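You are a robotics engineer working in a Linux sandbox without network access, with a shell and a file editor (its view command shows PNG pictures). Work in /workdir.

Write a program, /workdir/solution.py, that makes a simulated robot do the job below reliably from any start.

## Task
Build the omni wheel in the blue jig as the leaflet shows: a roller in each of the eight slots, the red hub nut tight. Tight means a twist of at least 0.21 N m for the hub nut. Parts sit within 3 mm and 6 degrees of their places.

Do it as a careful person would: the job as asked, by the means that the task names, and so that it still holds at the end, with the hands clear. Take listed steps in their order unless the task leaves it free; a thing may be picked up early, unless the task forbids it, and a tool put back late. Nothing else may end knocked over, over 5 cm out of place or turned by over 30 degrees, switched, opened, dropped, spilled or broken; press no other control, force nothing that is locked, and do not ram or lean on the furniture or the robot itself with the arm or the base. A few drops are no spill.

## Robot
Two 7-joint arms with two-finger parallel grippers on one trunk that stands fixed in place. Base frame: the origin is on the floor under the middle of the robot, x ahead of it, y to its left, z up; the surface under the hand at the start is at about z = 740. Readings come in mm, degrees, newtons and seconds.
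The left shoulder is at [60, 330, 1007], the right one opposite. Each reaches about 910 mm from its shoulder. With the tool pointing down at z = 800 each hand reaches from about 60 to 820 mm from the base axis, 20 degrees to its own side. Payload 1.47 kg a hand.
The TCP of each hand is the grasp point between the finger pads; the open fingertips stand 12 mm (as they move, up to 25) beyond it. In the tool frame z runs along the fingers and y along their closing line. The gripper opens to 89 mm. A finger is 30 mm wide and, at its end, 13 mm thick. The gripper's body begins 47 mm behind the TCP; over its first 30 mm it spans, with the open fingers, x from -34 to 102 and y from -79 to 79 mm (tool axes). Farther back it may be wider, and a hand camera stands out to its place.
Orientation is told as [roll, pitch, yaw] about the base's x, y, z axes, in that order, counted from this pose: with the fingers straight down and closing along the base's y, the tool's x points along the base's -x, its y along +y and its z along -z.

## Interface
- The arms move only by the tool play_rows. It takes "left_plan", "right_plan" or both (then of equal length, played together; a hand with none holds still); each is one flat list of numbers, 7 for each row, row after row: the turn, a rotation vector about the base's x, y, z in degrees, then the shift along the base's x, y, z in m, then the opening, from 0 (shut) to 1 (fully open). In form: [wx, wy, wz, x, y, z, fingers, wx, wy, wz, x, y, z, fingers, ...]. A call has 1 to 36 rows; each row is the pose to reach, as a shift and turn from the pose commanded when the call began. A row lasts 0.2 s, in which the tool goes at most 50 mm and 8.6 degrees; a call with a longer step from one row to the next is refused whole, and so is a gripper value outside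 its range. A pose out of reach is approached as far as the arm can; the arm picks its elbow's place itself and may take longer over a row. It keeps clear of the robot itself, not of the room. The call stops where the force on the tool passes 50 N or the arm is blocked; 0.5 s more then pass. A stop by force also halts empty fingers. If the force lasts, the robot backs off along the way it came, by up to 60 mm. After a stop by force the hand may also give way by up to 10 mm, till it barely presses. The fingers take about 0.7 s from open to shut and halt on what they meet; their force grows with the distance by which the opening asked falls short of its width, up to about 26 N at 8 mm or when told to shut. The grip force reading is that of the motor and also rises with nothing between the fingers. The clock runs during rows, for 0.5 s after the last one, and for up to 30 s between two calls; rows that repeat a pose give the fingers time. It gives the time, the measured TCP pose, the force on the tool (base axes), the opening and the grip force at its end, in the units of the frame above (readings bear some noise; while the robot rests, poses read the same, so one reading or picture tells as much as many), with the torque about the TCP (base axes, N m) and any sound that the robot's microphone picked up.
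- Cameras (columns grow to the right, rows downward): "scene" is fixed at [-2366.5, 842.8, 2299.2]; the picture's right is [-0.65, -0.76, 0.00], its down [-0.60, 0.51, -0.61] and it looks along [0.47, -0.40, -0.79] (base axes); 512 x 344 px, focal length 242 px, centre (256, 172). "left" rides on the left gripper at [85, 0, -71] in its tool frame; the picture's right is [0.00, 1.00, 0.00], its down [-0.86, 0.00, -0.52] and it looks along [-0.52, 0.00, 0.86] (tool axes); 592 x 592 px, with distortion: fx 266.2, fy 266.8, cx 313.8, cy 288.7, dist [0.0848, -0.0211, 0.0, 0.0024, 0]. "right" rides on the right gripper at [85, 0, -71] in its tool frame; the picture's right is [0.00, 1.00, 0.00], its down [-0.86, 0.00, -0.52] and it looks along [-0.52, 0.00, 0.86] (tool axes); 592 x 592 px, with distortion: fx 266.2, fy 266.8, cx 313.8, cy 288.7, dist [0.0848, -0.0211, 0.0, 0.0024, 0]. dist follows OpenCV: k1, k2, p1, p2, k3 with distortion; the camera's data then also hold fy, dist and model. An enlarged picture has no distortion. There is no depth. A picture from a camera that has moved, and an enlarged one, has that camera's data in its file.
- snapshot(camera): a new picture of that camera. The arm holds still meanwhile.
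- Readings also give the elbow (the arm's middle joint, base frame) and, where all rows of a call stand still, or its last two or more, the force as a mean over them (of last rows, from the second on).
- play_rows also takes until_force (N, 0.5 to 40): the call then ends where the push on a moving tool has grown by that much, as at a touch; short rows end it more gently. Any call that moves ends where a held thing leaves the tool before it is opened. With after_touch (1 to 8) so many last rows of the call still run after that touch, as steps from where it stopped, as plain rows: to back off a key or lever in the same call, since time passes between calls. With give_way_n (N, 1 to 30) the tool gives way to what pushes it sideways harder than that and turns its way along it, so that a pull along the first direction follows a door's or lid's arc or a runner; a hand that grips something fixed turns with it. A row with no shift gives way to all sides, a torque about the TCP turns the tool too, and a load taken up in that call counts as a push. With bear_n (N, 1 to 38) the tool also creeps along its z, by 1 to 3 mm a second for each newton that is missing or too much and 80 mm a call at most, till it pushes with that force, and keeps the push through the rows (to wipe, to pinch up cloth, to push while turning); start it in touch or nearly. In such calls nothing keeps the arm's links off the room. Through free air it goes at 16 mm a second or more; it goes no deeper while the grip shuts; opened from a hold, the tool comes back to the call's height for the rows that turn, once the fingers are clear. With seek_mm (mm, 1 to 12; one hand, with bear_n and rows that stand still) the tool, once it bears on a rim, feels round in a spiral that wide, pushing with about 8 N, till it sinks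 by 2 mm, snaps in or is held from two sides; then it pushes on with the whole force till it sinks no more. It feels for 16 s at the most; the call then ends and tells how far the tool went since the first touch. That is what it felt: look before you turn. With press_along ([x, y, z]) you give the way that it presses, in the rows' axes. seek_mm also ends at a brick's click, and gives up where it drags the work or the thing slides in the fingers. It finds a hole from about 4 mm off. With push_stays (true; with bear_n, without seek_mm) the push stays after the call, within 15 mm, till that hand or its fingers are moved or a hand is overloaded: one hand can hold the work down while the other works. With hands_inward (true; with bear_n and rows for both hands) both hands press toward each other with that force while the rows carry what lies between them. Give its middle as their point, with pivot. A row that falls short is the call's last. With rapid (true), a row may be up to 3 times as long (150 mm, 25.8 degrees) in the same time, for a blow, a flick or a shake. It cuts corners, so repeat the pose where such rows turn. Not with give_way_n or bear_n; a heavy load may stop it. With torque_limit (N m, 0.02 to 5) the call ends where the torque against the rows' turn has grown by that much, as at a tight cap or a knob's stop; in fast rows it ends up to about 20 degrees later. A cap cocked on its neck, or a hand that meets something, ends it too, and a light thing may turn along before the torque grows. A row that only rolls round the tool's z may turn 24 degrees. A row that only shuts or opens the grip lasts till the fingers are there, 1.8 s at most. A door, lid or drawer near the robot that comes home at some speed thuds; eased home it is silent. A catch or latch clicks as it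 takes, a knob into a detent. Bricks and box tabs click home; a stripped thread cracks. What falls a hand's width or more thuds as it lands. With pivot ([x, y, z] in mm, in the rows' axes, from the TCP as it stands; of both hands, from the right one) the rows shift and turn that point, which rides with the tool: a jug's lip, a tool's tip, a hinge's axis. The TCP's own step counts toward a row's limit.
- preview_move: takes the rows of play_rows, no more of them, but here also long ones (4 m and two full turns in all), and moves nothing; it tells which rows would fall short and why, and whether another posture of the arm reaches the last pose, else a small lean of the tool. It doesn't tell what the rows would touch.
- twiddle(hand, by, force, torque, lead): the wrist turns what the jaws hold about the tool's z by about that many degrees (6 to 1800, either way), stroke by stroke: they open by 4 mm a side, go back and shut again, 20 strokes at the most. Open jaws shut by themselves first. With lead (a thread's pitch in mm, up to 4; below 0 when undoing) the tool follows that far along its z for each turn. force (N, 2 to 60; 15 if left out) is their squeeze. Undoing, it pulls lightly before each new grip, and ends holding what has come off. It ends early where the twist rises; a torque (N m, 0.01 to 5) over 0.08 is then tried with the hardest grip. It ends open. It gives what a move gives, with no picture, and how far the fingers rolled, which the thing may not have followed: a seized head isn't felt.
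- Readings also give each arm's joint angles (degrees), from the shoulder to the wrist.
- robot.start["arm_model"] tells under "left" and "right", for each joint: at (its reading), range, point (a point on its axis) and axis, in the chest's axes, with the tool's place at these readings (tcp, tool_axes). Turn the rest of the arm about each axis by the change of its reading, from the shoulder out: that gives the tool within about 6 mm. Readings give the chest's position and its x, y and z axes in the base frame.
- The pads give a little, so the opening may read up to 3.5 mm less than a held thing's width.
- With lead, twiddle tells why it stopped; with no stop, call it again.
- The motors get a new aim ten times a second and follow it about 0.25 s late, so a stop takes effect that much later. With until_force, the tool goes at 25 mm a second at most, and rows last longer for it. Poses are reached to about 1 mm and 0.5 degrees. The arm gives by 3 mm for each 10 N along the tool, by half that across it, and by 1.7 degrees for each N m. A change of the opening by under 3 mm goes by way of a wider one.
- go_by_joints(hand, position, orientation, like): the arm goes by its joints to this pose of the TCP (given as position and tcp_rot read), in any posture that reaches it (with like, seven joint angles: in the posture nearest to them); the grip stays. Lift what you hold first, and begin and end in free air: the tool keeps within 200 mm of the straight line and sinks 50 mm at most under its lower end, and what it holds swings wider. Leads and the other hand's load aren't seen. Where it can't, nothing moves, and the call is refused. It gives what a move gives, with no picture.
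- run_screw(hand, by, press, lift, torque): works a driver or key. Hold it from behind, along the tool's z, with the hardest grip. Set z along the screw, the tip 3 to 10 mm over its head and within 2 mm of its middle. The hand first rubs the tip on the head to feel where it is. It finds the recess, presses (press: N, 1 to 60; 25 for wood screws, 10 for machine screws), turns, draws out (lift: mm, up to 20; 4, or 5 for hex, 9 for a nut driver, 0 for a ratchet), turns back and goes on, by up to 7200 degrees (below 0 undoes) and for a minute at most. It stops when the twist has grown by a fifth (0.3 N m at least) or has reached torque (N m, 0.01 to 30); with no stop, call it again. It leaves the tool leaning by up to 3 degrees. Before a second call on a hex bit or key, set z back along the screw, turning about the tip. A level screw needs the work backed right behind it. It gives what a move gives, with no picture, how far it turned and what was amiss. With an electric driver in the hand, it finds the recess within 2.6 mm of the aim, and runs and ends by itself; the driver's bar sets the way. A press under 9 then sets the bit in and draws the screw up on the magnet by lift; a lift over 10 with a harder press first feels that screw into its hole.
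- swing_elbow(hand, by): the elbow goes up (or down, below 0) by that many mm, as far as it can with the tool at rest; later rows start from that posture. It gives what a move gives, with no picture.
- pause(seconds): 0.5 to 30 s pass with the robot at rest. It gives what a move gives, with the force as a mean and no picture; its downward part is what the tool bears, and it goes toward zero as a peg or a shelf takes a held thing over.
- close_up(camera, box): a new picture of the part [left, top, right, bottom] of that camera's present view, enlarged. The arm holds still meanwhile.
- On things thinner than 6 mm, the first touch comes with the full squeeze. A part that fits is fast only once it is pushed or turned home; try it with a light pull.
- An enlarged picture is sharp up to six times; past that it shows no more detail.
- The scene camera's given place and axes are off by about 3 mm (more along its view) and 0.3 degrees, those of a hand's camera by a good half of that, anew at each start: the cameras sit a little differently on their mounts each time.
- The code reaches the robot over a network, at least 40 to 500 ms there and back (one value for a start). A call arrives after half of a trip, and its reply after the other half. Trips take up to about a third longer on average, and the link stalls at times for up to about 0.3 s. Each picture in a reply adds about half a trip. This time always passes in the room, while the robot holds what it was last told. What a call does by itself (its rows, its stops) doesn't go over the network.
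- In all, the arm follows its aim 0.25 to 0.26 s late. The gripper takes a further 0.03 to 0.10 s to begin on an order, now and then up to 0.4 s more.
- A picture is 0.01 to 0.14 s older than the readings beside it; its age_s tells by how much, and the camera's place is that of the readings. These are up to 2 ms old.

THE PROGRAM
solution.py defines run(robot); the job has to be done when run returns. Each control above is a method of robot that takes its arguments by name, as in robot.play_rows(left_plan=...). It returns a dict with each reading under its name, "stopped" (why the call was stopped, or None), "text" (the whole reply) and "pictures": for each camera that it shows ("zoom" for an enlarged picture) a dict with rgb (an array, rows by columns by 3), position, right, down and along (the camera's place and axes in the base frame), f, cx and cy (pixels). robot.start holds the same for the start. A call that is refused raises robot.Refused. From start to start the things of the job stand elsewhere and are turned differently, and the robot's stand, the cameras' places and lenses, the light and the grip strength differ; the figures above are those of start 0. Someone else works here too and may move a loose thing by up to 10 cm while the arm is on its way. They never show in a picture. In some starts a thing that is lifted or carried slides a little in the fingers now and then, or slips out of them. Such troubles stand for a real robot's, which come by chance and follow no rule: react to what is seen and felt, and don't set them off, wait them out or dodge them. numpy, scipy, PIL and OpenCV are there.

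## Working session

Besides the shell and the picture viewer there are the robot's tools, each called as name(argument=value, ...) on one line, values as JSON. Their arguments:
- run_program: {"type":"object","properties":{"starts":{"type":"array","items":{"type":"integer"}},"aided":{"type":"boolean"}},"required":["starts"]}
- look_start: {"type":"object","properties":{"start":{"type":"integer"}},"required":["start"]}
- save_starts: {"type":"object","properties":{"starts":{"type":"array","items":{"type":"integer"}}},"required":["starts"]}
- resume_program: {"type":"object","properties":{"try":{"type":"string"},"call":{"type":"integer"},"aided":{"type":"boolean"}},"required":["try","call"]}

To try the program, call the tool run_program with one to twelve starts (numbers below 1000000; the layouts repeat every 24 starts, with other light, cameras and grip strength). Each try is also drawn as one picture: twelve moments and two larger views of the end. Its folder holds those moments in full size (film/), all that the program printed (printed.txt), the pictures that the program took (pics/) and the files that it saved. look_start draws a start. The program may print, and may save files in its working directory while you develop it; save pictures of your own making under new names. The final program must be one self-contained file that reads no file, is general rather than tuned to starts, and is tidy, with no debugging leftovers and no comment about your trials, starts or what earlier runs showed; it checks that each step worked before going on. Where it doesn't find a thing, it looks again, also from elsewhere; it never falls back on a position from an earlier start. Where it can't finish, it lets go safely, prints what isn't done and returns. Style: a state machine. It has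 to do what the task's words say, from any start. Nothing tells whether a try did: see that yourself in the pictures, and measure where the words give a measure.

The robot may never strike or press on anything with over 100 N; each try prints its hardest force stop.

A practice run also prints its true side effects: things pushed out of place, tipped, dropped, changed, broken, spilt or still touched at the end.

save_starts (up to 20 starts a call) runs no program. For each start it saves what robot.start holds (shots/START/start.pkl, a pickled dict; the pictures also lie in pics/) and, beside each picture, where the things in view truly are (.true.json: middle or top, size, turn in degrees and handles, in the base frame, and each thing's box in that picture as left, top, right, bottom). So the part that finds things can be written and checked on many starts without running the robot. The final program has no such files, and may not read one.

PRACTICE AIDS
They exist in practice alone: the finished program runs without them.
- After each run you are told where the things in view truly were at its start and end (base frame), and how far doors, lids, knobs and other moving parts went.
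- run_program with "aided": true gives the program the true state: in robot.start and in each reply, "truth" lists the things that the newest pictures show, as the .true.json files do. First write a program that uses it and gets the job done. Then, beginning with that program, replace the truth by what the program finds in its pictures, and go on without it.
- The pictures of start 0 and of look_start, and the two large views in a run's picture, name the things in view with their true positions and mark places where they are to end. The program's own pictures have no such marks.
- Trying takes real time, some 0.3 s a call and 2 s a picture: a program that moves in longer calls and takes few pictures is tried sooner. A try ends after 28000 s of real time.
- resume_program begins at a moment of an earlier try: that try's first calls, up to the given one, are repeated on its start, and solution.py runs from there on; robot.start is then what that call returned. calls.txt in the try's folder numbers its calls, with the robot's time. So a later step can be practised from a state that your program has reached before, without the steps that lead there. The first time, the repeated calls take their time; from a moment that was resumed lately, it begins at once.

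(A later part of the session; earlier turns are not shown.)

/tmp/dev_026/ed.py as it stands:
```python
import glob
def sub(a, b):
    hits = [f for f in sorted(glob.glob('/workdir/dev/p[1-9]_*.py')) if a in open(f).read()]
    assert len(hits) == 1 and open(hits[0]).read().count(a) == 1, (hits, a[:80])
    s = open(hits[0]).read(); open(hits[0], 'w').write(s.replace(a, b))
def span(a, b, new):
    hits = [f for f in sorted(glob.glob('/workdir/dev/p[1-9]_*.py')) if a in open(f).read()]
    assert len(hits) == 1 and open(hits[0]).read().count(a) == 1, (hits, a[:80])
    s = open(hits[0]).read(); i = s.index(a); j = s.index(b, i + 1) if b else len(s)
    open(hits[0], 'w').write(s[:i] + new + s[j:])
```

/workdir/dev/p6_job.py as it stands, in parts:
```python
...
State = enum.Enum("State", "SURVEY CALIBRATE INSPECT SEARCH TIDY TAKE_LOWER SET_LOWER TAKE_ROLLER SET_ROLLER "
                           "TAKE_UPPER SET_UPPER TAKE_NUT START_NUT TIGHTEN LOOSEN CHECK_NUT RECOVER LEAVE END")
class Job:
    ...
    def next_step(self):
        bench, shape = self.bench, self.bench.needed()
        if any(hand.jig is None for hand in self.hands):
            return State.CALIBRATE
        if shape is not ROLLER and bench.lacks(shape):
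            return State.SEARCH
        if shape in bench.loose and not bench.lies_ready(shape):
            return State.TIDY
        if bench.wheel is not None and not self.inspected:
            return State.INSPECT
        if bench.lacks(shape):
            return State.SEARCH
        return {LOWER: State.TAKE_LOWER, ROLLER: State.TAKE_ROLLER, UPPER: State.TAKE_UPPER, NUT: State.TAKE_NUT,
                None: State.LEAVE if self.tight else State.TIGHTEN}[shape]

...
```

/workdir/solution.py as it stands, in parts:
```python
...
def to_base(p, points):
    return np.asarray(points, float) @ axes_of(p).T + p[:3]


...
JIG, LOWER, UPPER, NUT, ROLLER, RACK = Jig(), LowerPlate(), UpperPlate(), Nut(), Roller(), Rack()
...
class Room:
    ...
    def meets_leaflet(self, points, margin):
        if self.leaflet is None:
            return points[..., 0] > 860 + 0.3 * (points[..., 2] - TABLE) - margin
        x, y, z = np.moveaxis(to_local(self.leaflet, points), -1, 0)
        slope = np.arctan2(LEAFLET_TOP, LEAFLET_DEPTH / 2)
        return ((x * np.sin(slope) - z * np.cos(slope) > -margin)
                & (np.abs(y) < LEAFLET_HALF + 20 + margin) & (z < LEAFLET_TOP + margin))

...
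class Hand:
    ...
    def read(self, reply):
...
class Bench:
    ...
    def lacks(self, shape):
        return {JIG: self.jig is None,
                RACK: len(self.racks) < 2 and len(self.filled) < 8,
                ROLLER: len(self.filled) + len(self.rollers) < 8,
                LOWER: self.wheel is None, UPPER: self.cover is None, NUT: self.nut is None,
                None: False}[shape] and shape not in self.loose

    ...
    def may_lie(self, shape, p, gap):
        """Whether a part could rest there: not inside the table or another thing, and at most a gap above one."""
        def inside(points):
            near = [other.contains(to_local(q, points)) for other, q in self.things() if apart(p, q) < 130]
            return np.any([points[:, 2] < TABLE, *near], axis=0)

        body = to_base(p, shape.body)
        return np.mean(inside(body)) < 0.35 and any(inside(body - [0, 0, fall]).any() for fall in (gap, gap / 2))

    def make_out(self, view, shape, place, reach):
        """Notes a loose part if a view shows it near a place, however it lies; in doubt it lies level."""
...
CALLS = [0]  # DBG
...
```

```bash
cd /workdir; cat dev/p2_vision.py dev/p3_find.py; cat dev/dbg.py
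```

```text
# ---------------------------------------------------------------- measuring in pictures

class View:
    """A picture with its camera's place, corrected by the error of the camera's mount.

    Blockers are the things that stand in the camera's way; white is the colour it gives the table.
    """

    def __init__(self, picture, eye, axes, mount, blockers, white):
        self.rgb, self.white = np.asarray(picture["rgb"], np.float32), white
        u, _, vt = np.linalg.svd(axes)
        self.given_axes, self.given_eye = u @ vt, eye
        self.focal = np.array([picture["f"], picture.get("fy", picture["f"])])
        self.centre = np.array([picture["cx"], picture["cy"]]) - 0.5
        self.distortion = picture.get("dist")
        self.blockers = list(blockers)
        self.set_mount(mount)

    def set_mount(self, mount):
        self.eye = self.given_eye + self.given_axes @ mount[:3]
        self.axes = self.given_axes @ axes_of(mount)

    def project(self, points):
        local = (np.asarray(points, float) - self.eye) @ self.axes
        depth = np.maximum(local[..., 2], 1e-3)
        x, y = np.clip(local[..., 0] / depth, -9, 9), np.clip(local[..., 1] / depth, -9, 9)
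        if self.distortion is not None:
            k1, k2, p1, p2, k3 = self.distortion
            r2 = np.minimum(x * x + y * y, 3.0)
            gain = 1 + r2 * (k1 + r2 * (k2 + r2 * k3))
            x, y = (x * gain + 2 * p1 * x * y + p2 * (r2 + 2 * x * x),
                    y * gain + p1 * (r2 + 2 * y * y) + 2 * p2 * x * y)
        return np.stack([x, y], -1) * self.focal + self.centre

    def pixels_per_mm(self, point):
        return self.focal[0] / max((point[:3] - self.eye) @ self.axes[:, 2], 1.0)

    def in_frame(self, pixels, margin=3):
        size = np.array(self.rgb.shape[1::-1])
        return np.all((pixels > margin) & (pixels < size - 1 - margin), axis=-1)

    def sees(self, points, blockers=()):
        """Which points are in the picture with no body between them and the camera."""
        offsets = self.eye - points
        lengths = np.linalg.norm(offsets, axis=1)[:, None]
        steps = np.c_[np.tile(np.arange(0.7, 45, 0.7), (len(points), 1)),
                      np.maximum(lengths - np.arange(40, 150, 2.0), 0.7)]
        samples = points[:, None] + steps[..., None] * (offsets / lengths)[:, None]
        free = self.in_frame(self.project(points))
        for shape, p in self.blockers + list(blockers):
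            free[free] = ~shape.contains(to_local(p, samples[free])).any(axis=1)
        return free

    def colours(self, points):
        return sample(self.rgb, self.project(points))


def sample(image, pixels):
    grid = np.asarray(pixels, np.float32)
    rows = grid.reshape(-1, grid.shape[-2], 2)
    values = cv2.remap(image, rows[..., 0], rows[..., 1], cv2.INTER_LINEAR, borderMode=cv2.BORDER_REPLICATE)
    return values.reshape(grid.shape[:-1] + image.shape[2:])


def visible_edges(view, shape, p, blockers=()):
    edges = shape.edges(to_local(p, view.eye))
    return edges[view.sees(to_base(p, edges[:, :3]), [(shape, p)] + list(blockers))]


def edge_pixels(view, edges, p):
    """Where edge samples fall in the picture, and the directions across them there."""
    pixels = view.project(to_base(p, edges[:, :3]))
    along = unit(view.project(to_base(p, edges[:, :3] + 0.2 * edges[:, 3:])) - pixels)
    return pixels, along[:, ::-1] * [1, -1]


def trace_edges(view, edges, p, reach):
    """Finds the strongest colour step near each edge sample; reach is in mm."""
    pixels, across = edge_pixels(view, edges, p)
    reach = max(1.5, reach * view.pixels_per_mm(p))
    steps = np.arange(-np.ceil(reach) - 2, np.ceil(reach) + 2.1, 0.5)
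    grid = pixels[:, None] + steps[None, :, None] * across[:, None]
    along = (across[:, ::-1] * [-1, 1])[:, None]
    profile = np.mean([sample(view.rgb, grid + k * along) for k in (-1.5, 0, 1.5)], axis=0)
    slope = np.linalg.norm(gaussian_filter1d(profile, 1.6, axis=1, order=1), axis=2)
    slope /= gaussian_filter1d(profile.mean(axis=2), 3.0, axis=1) + 25
    peaks = (slope >= np.roll(slope, 1, 1)) & (slope >= np.roll(slope, -1, 1)) & (np.abs(steps) <= reach)
    merit = peaks * np.sqrt(slope) * np.exp(-(steps / reach) ** 2)
    rows, best = np.arange(len(edges)), np.clip(merit.argmax(axis=1), 1, len(steps) - 2)
    before, peak, after = (slope[rows, best + k] for k in (-1, 0, 1))
    shift = steps[best] + 0.25 * np.clip((before - after) / np.minimum(before - 2 * peak + after, -1e-9), -1, 1)
    weight = np.clip(peak / 0.02 - 0.4, 0, 1) * (merit.max(axis=1) > 0)
    return pixels + shift[:, None] * across, across, weight


def edge_misses(view, edges, p, traced):
    """The distances, in mm, of edge samples from the colour steps traced for them."""
    pixels, across, _ = traced
    gaps = view.project(to_base(p, edges[:, :3])) - pixels
    return np.sum(gaps * across, axis=1) / view.pixels_per_mm(p)


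def solve(misses, weights, values, prior, spread, scale):
    """Robust least squares: small misses, with the values held near the prior by its spread."""
    spread = np.maximum(spread, 1e-4)
    for _ in range(4):
        miss = misses(values)
        slopes = np.array([(misses(values + 0.01 * e) - miss) / 0.01 for e in np.eye(len(values))]).T
        weight = weights / (1 + (miss / scale) ** 2) / 0.4 ** 2
        values = values - np.linalg.solve((slopes.T * weight) @ slopes + np.diag(spread ** -2.0),
                                          (slopes.T * weight) @ miss + (values - prior) / spread ** 2)
    return values


def fit(view, shape, guess, spread, blockers=(), reaches=(1.6, 1.0, 0.6)):
    """Fits a shape's edges to the picture. Returns its pose and the share of edges that match.

    The spread tells how far the guess may be off: along the base's axes and round the shape's own.
    """
    def changed(change):
        return pose_of(guess[:3] + change[:3], axes_of(guess) @ axes_of(change))

    change, spread = np.zeros(6), np.multiply(spread, [1, 1, 1, 1, shape is not ROLLER, 1])
    for reach in reaches:
        edges = visible_edges(view, shape, changed(change), blockers)
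        if len(edges) < 12:
            return changed(change), 0.0
        traced = trace_edges(view, edges, changed(change), reach)
        change = solve(lambda c: edge_misses(view, edges, changed(c), traced), traced[2],
                       change, 0.0, spread, reach / 3)
    found = changed(change)
    near = np.abs(edge_misses(view, edges, found, traced)) < max(0.25, 0.6 / view.pixels_per_mm(found))
    return found, float(np.mean(near * traced[2]))


def search(view, shape, guesses, shifts, blockers=(), blur=0.5):
    """The pose, among all guesses moved by all shifts, with the best edges."""
    sigma = max(0.7, blur * view.pixels_per_mm(guesses[0]))
    smooth = cv2.GaussianBlur(view.rgb, (0, 0), sigma)
    smooth = np.log(smooth + 25)
    gx, gy = np.gradient(smooth, axis=1), np.gradient(smooth, axis=0)
    tensor = np.dstack([(gx * gx).sum(2), (gx * gy).sum(2), (gy * gy).sum(2)]) * np.float32(sigma ** 2)
    best, best_score = guesses[0], -1.0
    for p in guesses:
        edges = visible_edges(view, shape, p, blockers)
        if len(edges) < 12:
            continue
        edges = edges[::1 + len(edges) // 250]
        nx, ny = edge_pixels(view, edges, p)[1].T
        found = sample(tensor, view.project(to_base(p, edges[:, :3])[None] + shifts[:, None]))
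        across = found[..., 0] * nx * nx + 2 * found[..., 1] * nx * ny + found[..., 2] * ny * ny
        strength = np.sqrt(np.maximum(2 * across - found[..., 0] - found[..., 2], 0))
        scores = np.mean(strength / (strength + 0.12), axis=1)
        if scores.max() > best_score:
            best, best_score = p + pose(*shifts[scores.argmax()]), scores.max()
    return best


def grid_of(reach, step, first=(1, 0, 0), second=(0, 1, 0)):
    """Shifts that cover a square in the plane of two directions."""
    t = np.arange(-round(reach / step), round(reach / step) + 1) * step
    return (t[:, None, None] * np.array(first, float) + t[None, :, None] * np.array(second, float)).reshape(-1, 3)


def edge_field(view, points, step):
    """The edges seen on a grid of points, as vectors whose angle is twice that of the edge's normal."""
    pixels = view.project(points)
    smooth = cv2.GaussianBlur(view.rgb, (0, 0), max(0.5, 0.5 * step * view.pixels_per_mm(points.mean(axis=(0, 1)))))
    ga, gb = np.gradient(cv2.GaussianBlur(np.log(sample(smooth, pixels) + 25), (0, 0), 0.8), axis=(0, 1))
    field = np.dstack([(ga * ga - gb * gb).sum(2), 2 * (ga * gb).sum(2)]) * view.in_frame(pixels)[..., None]
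    size = np.sqrt(np.linalg.norm(field, axis=2, keepdims=True)) + 1e-6
    return np.float32(field / size / (size + 0.05))


def edge_template(eye, shape, p, centre, across, step):
    """The edges of a thing, drawn like an edge field on a plane through a centre."""
    edges = shape.edges(to_local(p, eye))
    rays = unit(to_local(p, eye) - edges[:, :3])
    edges = edges[~shape.contains(edges[:, None, :3] + np.arange(1.0, 45, 1.5)[:, None] * rays[:, None]).any(axis=1)]
    rays = to_base(p, [edges[:, :3], edges[:, :3] + edges[:, 3:]]) - eye
    spots, ahead = rays @ across.T * ((centre - eye) @ (centre - eye) / (rays @ (centre - eye)))[..., None] / step
    a, b = unit(ahead - spots).T
    half = int(1.3 * shape.radius / step)
    template = np.zeros((2 * half + 1, 2 * half + 1, 2), np.float32)
    cells = np.clip(np.rint(spots).astype(int) + half, 0, 2 * half)
    np.add.at(template, tuple(cells.T), np.c_[b * b - a * a, -2 * a * b])
    return template / len(edges)


def locate(view, shape, place, reach):
    """Looks near a sight line for a part that may lie in any way. Yields poses, the likeliest first."""
    step = 0.3 + shape.radius / 40
    sight = unit(place[:3] - view.eye)
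    across = tipped_to(-sight)[:, :2].T
    near, far = (TABLE + np.array([85.0, 4.0]) - view.eye[2]) / sight[2]
    count = 2 + int(np.log(far / near) * shape.radius / step / 1.3)
    centres = view.eye + np.geomspace(near, far, count)[:, None] * sight
    shifts = grid_of(reach + 1.3 * shape.radius, step, *across)
    shifts = shifts.reshape(2 * [int(np.sqrt(len(shifts)))] + [3])
    fields = [edge_field(view, centre + shifts, step) for centre in centres]
    middle, found = np.array([0, 0, 0.75 * shape.top]), []
    for axes in shape.attitudes():
        p = pose_of(centres[-2] - axes @ middle, axes)
        template = edge_template(view.eye, shape, p, centres[-2], across, step)
        for centre, field in zip(centres, fields):
            _, score, _, (column, row) = cv2.minMaxLoc(cv2.matchTemplate(field, template, cv2.TM_CCORR))
            found.append((score, centre + shifts[row + len(template) // 2, column + len(template) // 2], axes))
    for _, spot, axes in sorted(found, key=lambda f: -f[0])[:400]:
        axes = Rotation.from_rotvec(np.cross(sight, unit(spot - view.eye))).as_matrix() @ axes
        yield pose_of(spot - axes @ middle, axes)


def fit_mount(sightings, shape, guess, spread):
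    """Fits a thing's pose and the error of the camera's mount to its poses as seen in several views."""
    data = []
    for view, p in sightings:
        edges = visible_edges(view, shape, p)
        data.append((view, edges, trace_edges(view, edges, p, 0.6)))

    def misses(values):
        for seen, _, _ in data:
            seen.set_mount(values[6:])
        return np.concatenate([edge_misses(seen, e, values[:6], traced) for seen, e, traced in data])

    weights = np.concatenate([traced[2] for _, _, traced in data])
    values = prior = np.r_[guess, np.zeros(6)]
    for scale in (5.0, 1.0, 0.3):
        values = solve(misses, weights, values, prior, np.r_[spread, 2.0, 2.0, 3.0, 0.25, 0.25, 0.25], scale)
    return values[:6], values[6:], float(np.mean(weights * (np.abs(misses(values)) < 0.4)))

# ---------------------------------------------------------------- finding things on the bench

class BenchMap:
    """A picture redrawn as seen from above, at a height over the table; rows run along x."""
    STEP = 2.0
    X, Y = np.arange(470.0, 1010.0, STEP), np.arange(-720.0, 720.0, STEP)
    GRID = np.stack(np.meshgrid(X, Y, [0.0], indexing="ij"), -1)[:, :, 0]

    def __init__(self, view, height):
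        self.view, self.z = view, TABLE + height
        self.points = self.GRID + [0, 0, self.z]
        coarse = self.points[2::5, 2::5]
        seen = view.sees(coarse.reshape(-1, 3)).reshape(coarse.shape[:2]).astype(np.uint8)
        self.valid = cv2.resize(cv2.erode(seen, np.ones((2, 2))), self.points.shape[1::-1],
                                interpolation=cv2.INTER_NEAREST) > 0
        self.rgb = view.colours(self.points) + 4
        bench = self.rgb[self.valid & (self.points[..., 0] > 500) & (self.points[..., 0] < 860)]
        if len(bench) < 50:
            bench = self.rgb.reshape(-1, 3)
        brightness = bench.sum(axis=1)
        self.white = np.median(bench[brightness >= np.median(brightness)], axis=0)
        self.warm, _, self.light = tints(self.rgb, self.white)

    @classmethod
    def cells(cls, points):
        """The rows and columns under points."""
        steps = np.rint((np.asarray(points)[..., :2] - [cls.X[0], cls.Y[0]]) / cls.STEP).astype(int)
        return np.clip(steps[..., 0], 0, len(cls.X) - 1), np.clip(steps[..., 1], 0, len(cls.Y) - 1)

    @classmethod
    def window(cls, centre, half):
        """The rows and columns round a place."""
        (top, bottom), (left, right) = cls.cells([centre[:2] - half, centre[:2] + half])
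        return slice(top, bottom + 1), slice(left, right + 1)

    def place(self, row, column, height):
        """Where the sight line through a cell is at a height over the table."""
        sight = np.array([self.X[0] + row * self.STEP, self.Y[0] + column * self.STEP, self.z]) - self.view.eye
        return self.view.eye + sight * (TABLE + height - self.view.eye[2]) / sight[2]

    def on_table(self, row, column, height, yaw=0.0):
        return pose(*self.place(row, column, height)[:2], TABLE, yaw=yaw)

    def kernel_grid(self, half):
        t = np.arange(-int(half / self.STEP), int(half / self.STEP) + 1) * self.STEP
        return np.meshgrid(t, t, indexing="ij")

    def peaks(self, score, least, spacing):
        """The cells with the highest scores, best first and well apart."""
        score = np.where(self.valid, score, 0).astype(np.float32)
        found = []
        while score.max() > least and len(found) < 30:
            row, column = np.unravel_index(score.argmax(), score.shape)
            found.append((row, column))
            cv2.circle(score, (int(column), int(row)), int(spacing / self.STEP), 0, -1)
        return found

    def blobs(self, mask, smallest, largest):
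        mask = cv2.morphologyEx((mask & self.valid).astype(np.uint8), cv2.MORPH_CLOSE, np.ones((3, 3)))
        _, _, stats, centres = cv2.connectedComponentsWithStats(mask)
        return [centre[::-1] for area, centre in zip(stats[1:, 4] * self.STEP ** 2, centres[1:])
                if smallest < area < largest]

    def jigs(self):
        return [self.on_table(*cell, 24.0) for cell in self.blobs(self.warm < -0.5, 900, 4200)]

    def nuts(self):
        return [self.on_table(*cell, NUT_TOP / 2) for cell in self.blobs(is_red(self.rgb, self.white), 150, 1700)]

    def plates(self, shape):
        """Tan discs with something else around them."""
        radius = np.hypot(*self.kernel_grid(64))
        inside, around = radius < PLATE_R - 3, (radius > PLATE_R + 5) & (radius < PLATE_R + 14)
        tan = (np.clip((self.warm - 0.12) / 0.15, 0, 1) * self.valid).astype(np.float32)
        score = cv2.filter2D(tan, -1, inside / inside.sum() - around / around.sum())
        return [self.on_table(*cell, shape.top - 4) for cell in self.peaks(score, 0.42, 70)]

    def racks(self):
        x, y = self.kernel_grid(112)
        wood = np.where(self.valid, np.clip((self.warm - 0.25) / 0.25, 0, 1), 0.4).astype(np.float32)
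        yaws, scores = np.arange(-180.0, 0.0, 3.0), []
        for yaw in yaws:
            c, s, _ = heading(yaw)
            along, across = np.abs(c * x + s * y), np.abs(c * y - s * x)
            inside = (along < RACK_HALF) & (across < RACK_SIDE)
            around = (along < RACK_HALF + 14) & (across < RACK_SIDE + 12) & ~inside
            scores.append(cv2.filter2D(wood, -1, inside / inside.sum() - around / around.sum()))
        best = np.argmax(scores, axis=0)
        return [self.on_table(*cell, 8.0, yaws[best[cell]]) for cell in self.peaks(np.max(scores, axis=0), 0.42, 60)]

    def rollers(self):
        """Small dark patches without colour, as of a tyre."""
        dark = (self.light < 0.5) & (np.abs(self.warm) < 0.3) & self.valid
        _, patches, stats, _ = cv2.connectedComponentsWithStats(dark.astype(np.uint8))
        dark &= (stats[:, 4] * self.STEP ** 2 < 1200)[patches]
        disc = np.hypot(*self.kernel_grid(16)) < 16
        score = cv2.filter2D(np.float32(dark), -1, disc / disc.sum())
        return [self.on_table(*cell, 12.0) for cell in self.peaks(score, 0.05, 28)]

    def candidates(self, shape):
        finders = {JIG: self.jigs, NUT: self.nuts, RACK: self.racks, ROLLER: self.rollers}
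        return finders[shape]() if shape in finders else self.plates(shape)

    def thin_lines(self):
        """How much each cell looks like part of a dark line along y between pale grounds."""
        sides = np.minimum(np.roll(self.light, 3, 0), np.roll(self.light, -3, 0))
        pale = (np.abs(np.roll(self.warm, 3, 0)) < 0.25) & (np.abs(np.roll(self.warm, -3, 0)) < 0.4)
        return np.clip((sides / self.light - 1.03) / 0.12, 0, 1) * (pale & (sides > 0.45) & self.valid)

    def bare(self):
        """Which cells show nothing but the table."""
        steep = cv2.morphologyEx(self.light, cv2.MORPH_GRADIENT, np.ones((3, 3))) > 0.16 * self.light
        return self.valid & (np.abs(self.warm) < 0.2) & (self.light > 0.4) & ~steep


def tints(rgb, white):
    """Warmth, redness and lightness of colours, measured against the table's white."""
    red, green, blue = np.moveaxis(np.log(rgb / white), -1, 0)
    return red - blue, red - green, rgb.sum(axis=-1) / white.sum()


def is_red(rgb, white):
    """Where a picture is overexposed, red turns pale."""
    warm, red, _ = tints(rgb, white)
    return (red > np.where(rgb[..., 0] > 245, 0.22, 0.6)) & (warm < 1.45 * red + 0.05)


def red_only(view):
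    """The same view with all that is not red painted out."""
    view = copy.copy(view)
    smooth = cv2.GaussianBlur(view.rgb, (0, 0), 1.0) + 2
    view.rgb = np.where(is_red(smooth, view.white)[..., None], view.rgb, np.float32(160))
    return view


def find_leaflet(maps):
    """The pose of the leaflet's front foot, with x pointing into the card; None if unseen."""
    step, xs, ys = BenchMap.STEP, BenchMap.X, BenchMap.Y
    lines = maximum_filter1d(np.max([m.thin_lines() for m in maps], axis=0), 2, axis=0).astype(np.float32)
    found = []
    for yaw in np.arange(-35.0, 35.1, 0.5):
        slope = -np.tan(np.radians(yaw))
        rows, columns = np.meshgrid(np.arange(-150, len(xs) + 150), np.arange(len(ys)), indexing="ij")
        sheared = cv2.remap(lines, columns.astype(np.float32), (rows + slope * ys / step).astype(np.float32),
                            cv2.INTER_LINEAR)
        score = uniform_filter1d(sheared, int(2 * LEAFLET_HALF * heading(yaw)[0] / step), axis=1, mode="constant")
        for row in np.nonzero(score.max(axis=1) > 0.35)[0]:
            y = ys[score[row] >= score[row].max() - 0.01].mean()
            found.append((score[row].max(), xs[0] + rows[row, 0] * step + slope * y, y, yaw))
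    found = [f for f in found if f[1] > 720]
    if not found:
        return None
    best = max(found)
    _, x, y, yaw = min((f for f in found if f[0] > 0.8 * best[0] and abs(f[3] - best[3]) < 1), key=lambda f: f[1])
    return pose(x, y, TABLE, yaw=yaw)


def tyre_darkness(view, roller, blockers):
    """The share of a roller's visible tread that is as dark and grey as rubber."""
    t = np.radians(np.arange(0, 360, 8.0))
    out = np.c_[np.cos(t), np.zeros(len(t)), np.sin(t)]
    sight = unit(to_local(roller, view.eye))
    normals = unit(out + sight * [0, 1, 0])
    tread = to_base(roller, (TYRE_RING * out + TYRE_TUBE * normals)[normals @ sight > 0.25])
    tread = tread[view.sees(tread, blockers)] if len(tread) else tread
    if len(tread) < 3:
        return 0.0
    warm, _, light = tints(view.colours(tread) + 4, view.white)
    return float(np.mean((np.abs(warm) < 0.3) & (light < 0.62)))


import pickle, sys, time as _time  # DBG
_LOG = []  # DBG
def dbg(*a):  # DBG
    with open('log.txt', 'a') as f, np.printoptions(precision=2, suppress=True, linewidth=200): print(*a, file=f)  # DBG
def trace(hand, goal, error, reply, options):  # DBG
    text = [l[:200] for l in reply['text'].split('\n') if not l.startswith(('time', 'left_', 'right_', 'chest', 'left joints', 'right joints'))]  # DBG
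    dbg(f"  #{CALLS[0]} {reply['time']:.1f} {hand.name[0]}", goal.round(1), 'err', error.round(1), 'F', hand.force, 'T', reply[hand.name + '_torque'], 'w', hand.width, 'J', [int(v) for v in reply[hand.name + '_joint angles'][:6]], options or '', text or '')  # DBG
CALLS = [0]  # DBG
class Counting:  # DBG
    def __init__(self, robot): self._r = robot; self.start = robot.start; self.Refused = robot.Refused  # DBG
    def __getattr__(self, name):  # DBG
        def call(**kw):  # DBG
            CALLS[0] += 1  # DBG
            out = getattr(self._r, name)(**kw)  # DBG
            for k, p in out.get('pictures', {}).items():  # DBG
                p['call'] = CALLS[0]  # DBG
            if out.get('truth'): TRUTH[:] = [out['truth']]  # DBG
            return out  # DBG
        return call  # DBG
TRUTH = []  # DBG
KEPT = []  # DBG
def keep(view, items, tag):  # DBG
    KEPT.append((CALLS[0], tag))  # DBG
    im = view.rgb.astype(np.uint8)[..., ::-1].copy()  # DBG
    for sh, p in items:  # DBG
        e = visible_edges(view, sh, p)  # DBG
        for u in view.project(to_base(p, e[:, :3])): cv2.circle(im, tuple(int(v) for v in np.round(u * 16)), 12, (0, 255, 0), -1, cv2.LINE_AA, 4)  # DBG
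    cv2.imwrite(f'k{CALLS[0]:04d}_{tag}.jpg', im)  # DBG
def stash(view, shape, place, reach, bench):  # DBG
    d = dict(view.__dict__); d['rgb'] = view.rgb.astype(np.uint8); d['blockers'] = [(getattr(s, 'width', s.name), p) for s, p in view.blockers]  # DBG
    pickle.dump((d, shape.name, place, reach, [(s.name, p) for s, p in bench.things()], TRUTH[:]), open(f's{CALLS[0]:04d}.pkl', 'wb'))  # DBG
    for t in TRUTH[0] if TRUTH else ():  # DBG
        if shape.name.split()[0] in t['name'] and 'rack' not in t['name'] and apart(t['centre'], place) < reach + 30: dbg('     truth', t['centre'], t['yaw'], t['tilt'], t['foot_top_z'])  # DBG
```

```bash
cd /workdir; cp solution.py /tmp/solution_031.py; mkdir -p /tmp/dev031; cp dev/p*.py /tmp/dev031/; python - <<'EOF'
import sys
sys.path.insert(0,'dev')
from ed import *
sub("""        if bench.lacks(shape):
            return State.SEARCH
        return {LOWER""", """        if bench.lacks(shape) and not (self.failed_searches and bench.rollers):
            return State.SEARCH
        return {LOWER""")
sub("""        body = to_base(p, shape.body)
        return np.mean(inside(body)) < 0.35 and any(inside(body - [0, 0, fall]).any() for fall in (gap, gap / 2))
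""", """        body = to_base(p, shape.body)
        borne = any(inside(body - [0, 0, fall]).any() for fall in (gap, gap / 2))
        return borne and np.mean(inside(body)) < 0.35 and not self.room.meets_leaflet(p[:3], 0.0)
""")
EOF
grep -n "failed_searches" dev/p6_job.py; cat dev/t.py; cat dev/sum.sh; ls runs | tail -15
```

```text
22:        self.failed_searches = 0
59:        if bench.lacks(shape) and not (self.failed_searches and bench.rollers):
219:        self.failed_searches += 1
220:        return State.SURVEY if self.failed_searches < 3 else State.LEAVE
import sys,pickle,json,os; sys.path.insert(0,'/workdir/dev')
import geo
from geo import load,save
for f in sorted(os.listdir('/workdir/dev')):
    if f.startswith('p') and f[1].isdigit() and f.endswith('.py'): exec(compile(open('/workdir/dev/'+f).read(),f,'exec'))
np.set_printoptions(linewidth=200,suppress=True,precision=2)
def draw(view,items,blockers=(),zoom=1):
    im=cv2.resize(view.rgb.astype(np.uint8),None,fx=zoom,fy=zoom,interpolation=cv2.INTER_CUBIC)
    for sh,p in items:
        e=visible_edges(view,sh,p,blockers)
        for u in view.project(to_base(p,e[:,:3])): cv2.circle(im,tuple(np.round(((u+.5)*zoom-.5)*16).astype(int)),14,(0,255,0),-1,cv2.LINE_AA,4)
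    return im
def V(pic,mount=np.zeros(6),blockers=()):
    return View(pic,np.array(pic['position'],float),np.c_[pic['right'],pic['down'],pic['along']],mount,blockers,None)
SH={s.name:s for s in (JIG,LOWER,UPPER,NUT,ROLLER,RACK)}
def unstash(f):
    d,name,place,reach,things,truth=pickle.load(open(f,'rb'))[:6]
    v=View.__new__(View); v.__dict__.update(d); v.rgb=v.rgb.astype(np.float32)
    v.blockers=[(Fingers(s) if not isinstance(s,str) else SH[s],p) for s,p in d['blockers']]
    b=Bench(Room()); b.things=lambda:[(SH[s],p) for s,p in things]
    return v,SH[name],place,reach,b,truth[0] if truth else []
def dbg(*a): pass
def keep(*a): pass
def stash(*a): pass
def pic_of(run,call):
    import glob
    calls=[int(l.split()[0]) for l in open(run+'/calls.txt') if l.split()[-1] in('close_up','snapshot')]
    files=sorted(f for f in glob.glob(run+'/pics/*.png') if not os.path.basename(f).startswith('000'))
    files.sort(key=lambda f:int(os.path.basename(f).split('_')[0]))
    assert len(calls)==len(files),(len(calls),len(files))
    return load(files[calls.index(call)])
#!/bin/bash
# short summary of a batch
for r in /workdir/runs/$1_*; do
  echo -n "$(basename $r) joints=$(grep -c go_by_joints $r/calls.txt) "
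  grep STATE $r/log.txt | grep -vE "ROLLER|CALIB|TAKE_|START_NUT|LEAVE" | awk '{printf "%s:%s ", substr($2,1,7),$3}'
  echo -n "| gap $(grep '^nut' $r/log.txt | tail -1 | awk '{print $NF}')"
  echo " | dark $(grep '^seated' $r/log.txt | tail -8 | awk '{print $(NF-1)}' | sort -n | head -1) q $(grep '^seated' $r/log.txt | tail -8 | awk '{print $NF}' | sort -n | head -1)"
done
030_start48
030_start51
030_start57
031_start60
031_start61
031_start62
031_start63
031_start64
031_start65
031_start66
031_start67
031_start68
031_start69
031_start70
031_start71
```

```bash
cd /workdir; cat > dev/final.sh <<'EOF'
#!/bin/bash
cd /workdir; cat dev/p[1-6]*.py | grep -v '# DBG' > solution.py
python - <<'PY'
import ast, re, collections, builtins, symtable
src = open('/workdir/solution.py').read()
tree = ast.parse(src)
print('lines', src.count('\n'), 'longest', max(map(len, src.split('\n'))))
print('leftovers', re.findall(r'\b(?:dbg|keep\(|stash|trace\(|Counting|CALLS|pickle|open\()', src))
words = collections.Counter(re.findall(r'[A-Za-z_]\w*', src))
defined = set()
for n in ast.walk(tree):
    if isinstance(n, (ast.FunctionDef, ast.ClassDef)): defined.add(n.name)
    if isinstance(n, ast.Name) and isinstance(n.ctx, ast.Store): defined.add(n.id)
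    if isinstance(n, ast.Attribute) and isinstance(n.ctx, ast.Store): defined.add(n.attr)
    if isinstance(n, ast.alias): defined.add(n.asname or n.name)
print('named once', sorted(d for d in defined if words[d] < 2))
# locals that are stored but never read
for f in ast.walk(tree):
    if isinstance(f, ast.FunctionDef):
        st = {n.id for n in ast.walk(f) if isinstance(n, ast.Name) and isinstance(n.ctx, ast.Store)} | {a.arg for a in f.args.args}
        ld = {n.id for n in ast.walk(f) if isinstance(n, ast.Name) and isinstance(n.ctx, ast.Load)}
        un = st - ld - {'_', 'self', 'cls'}
        if un: print('unused in', f.name, un)
top = symtable.symtable(src, 's', 'exec')
known = {s.get_name() for s in top.get_symbols() if s.is_assigned() or s.is_imported() or s.is_namespace()} | set(dir(builtins))
def walk(t):
    for s in t.get_symbols():
        if s.is_global() and s.get_name() not in known: print('undefined', s.get_name(), 'in', t.get_name())
    for c in t.get_children(): walk(c)
walk(top)
print('triple blank', len(re.findall(r'\n\n\n\n', src)))
PY
EOF
chmod +x dev/final.sh; dev/final.sh; python -c "
import sys; sys.path.insert(0,'/workdir'); import solution; print(solution.run)"; rm -rf __pycache__; tail -5 solution.py; grep -n -B3 "^# ------" solution.py | head -70
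```

```text
lines 2085 longest 119
leftovers []
named once ['calibrate', 'check_nut', 'inspect', 'leave', 'loosen', 'recover', 'set_lower', 'set_roller', 'set_upper', 'start_nut', 'survey', 'take_lower', 'take_nut', 'take_roller', 'take_upper', 'tidy', 'tighten']
unused in edges {'eye'}
unused in contains {'points'}
unused in edges {'eye'}
unused in edges {'eye'}
unused in edges {'eye'}
unused in edges {'eye'}
triple blank 0
<function run at 0x7fecdbaff6a0>
        return State.END


def run(robot):
    Job(robot).run()
31-LEAFLET_HALF, LEAFLET_DEPTH, LEAFLET_TOP = 210.0, 193.0, 265.0
32-
33-
34:# ---------------------------------------------------------------- poses
--
113-    return np.array(list(itertools.product(*spans)), float)
114-
115-
116:# ---------------------------------------------------------------- shapes of the parts
--
395-    return compose(lower, pose(*(AXLE_R * heading(45.0 * slot))[:2], LOWER_TOP - AXLE_DROP, yaw=45.0 * slot))
396-
397-
398:# ---------------------------------------------------------------- measuring in pictures
--
625-        values = solve(misses, weights, values, prior, np.r_[spread, 2.0, 2.0, 3.0, 0.25, 0.25, 0.25], scale)
626-    return values[:6], values[6:], float(np.mean(weights * (np.abs(misses(values)) < 0.4)))
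627-
628:# ---------------------------------------------------------------- finding things on the bench
--
796-    return float(np.mean((np.abs(warm) < 0.3) & (light < 0.62)))
797-
798-
799:# ---------------------------------------------------------------- the arms
--
1165-        options = self.viewpoints(point, distance) or self.viewpoints(point, distance + 90, (6.0, 28.0, 36.0))
1166-        return min(options, key=lambda p: slant(p) + 0.7 * self.effort(p), default=None)
1167-
1168:# ---------------------------------------------------------------- what is known of the bench
--
1396-        return sorted(spots, key=lambda spot: apart(spot, near))
1397-
1398-
1399:# ---------------------------------------------------------------- planning grasps
--
1554-                return min(options, key=lambda option: option[0])[1]
1555-        return None
1556-
1557:# ---------------------------------------------------------------- the job
```

```bash
cd /workdir; for f in dev/p3_find.py dev/p5_bench.py dev/p6_job.py; do sed -i '1i\\' $f; done; dev/final.sh; python - <<'EOF'
import re
s=open('/workdir/solution.py').read()
for m in re.finditer(r'(\n+)# -{20,} (.*)', s): print(len(m.group(1)), m.group(2))
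EOF
cp solution.py /tmp/final_a.py; md5sum solution.py
```

```text
lines 2088 longest 119
leftovers []
named once ['calibrate', 'check_nut', 'inspect', 'leave', 'loosen', 'recover', 'set_lower', 'set_roller', 'set_upper', 'start_nut', 'survey', 'take_lower', 'take_nut', 'take_roller', 'take_upper', 'tidy', 'tighten']
unused in edges {'eye'}
unused in contains {'points'}
unused in edges {'eye'}
unused in edges {'eye'}
unused in edges {'eye'}
unused in edges {'eye'}
triple blank 0
3 poses
3 shapes of the parts
3 measuring in pictures
3 finding things on the bench
3 the arms
3 what is known of the bench
3 planning grasps
3 the job
e63c4fa1b2f476a7ed8643c7555bc43d  solution.py
```

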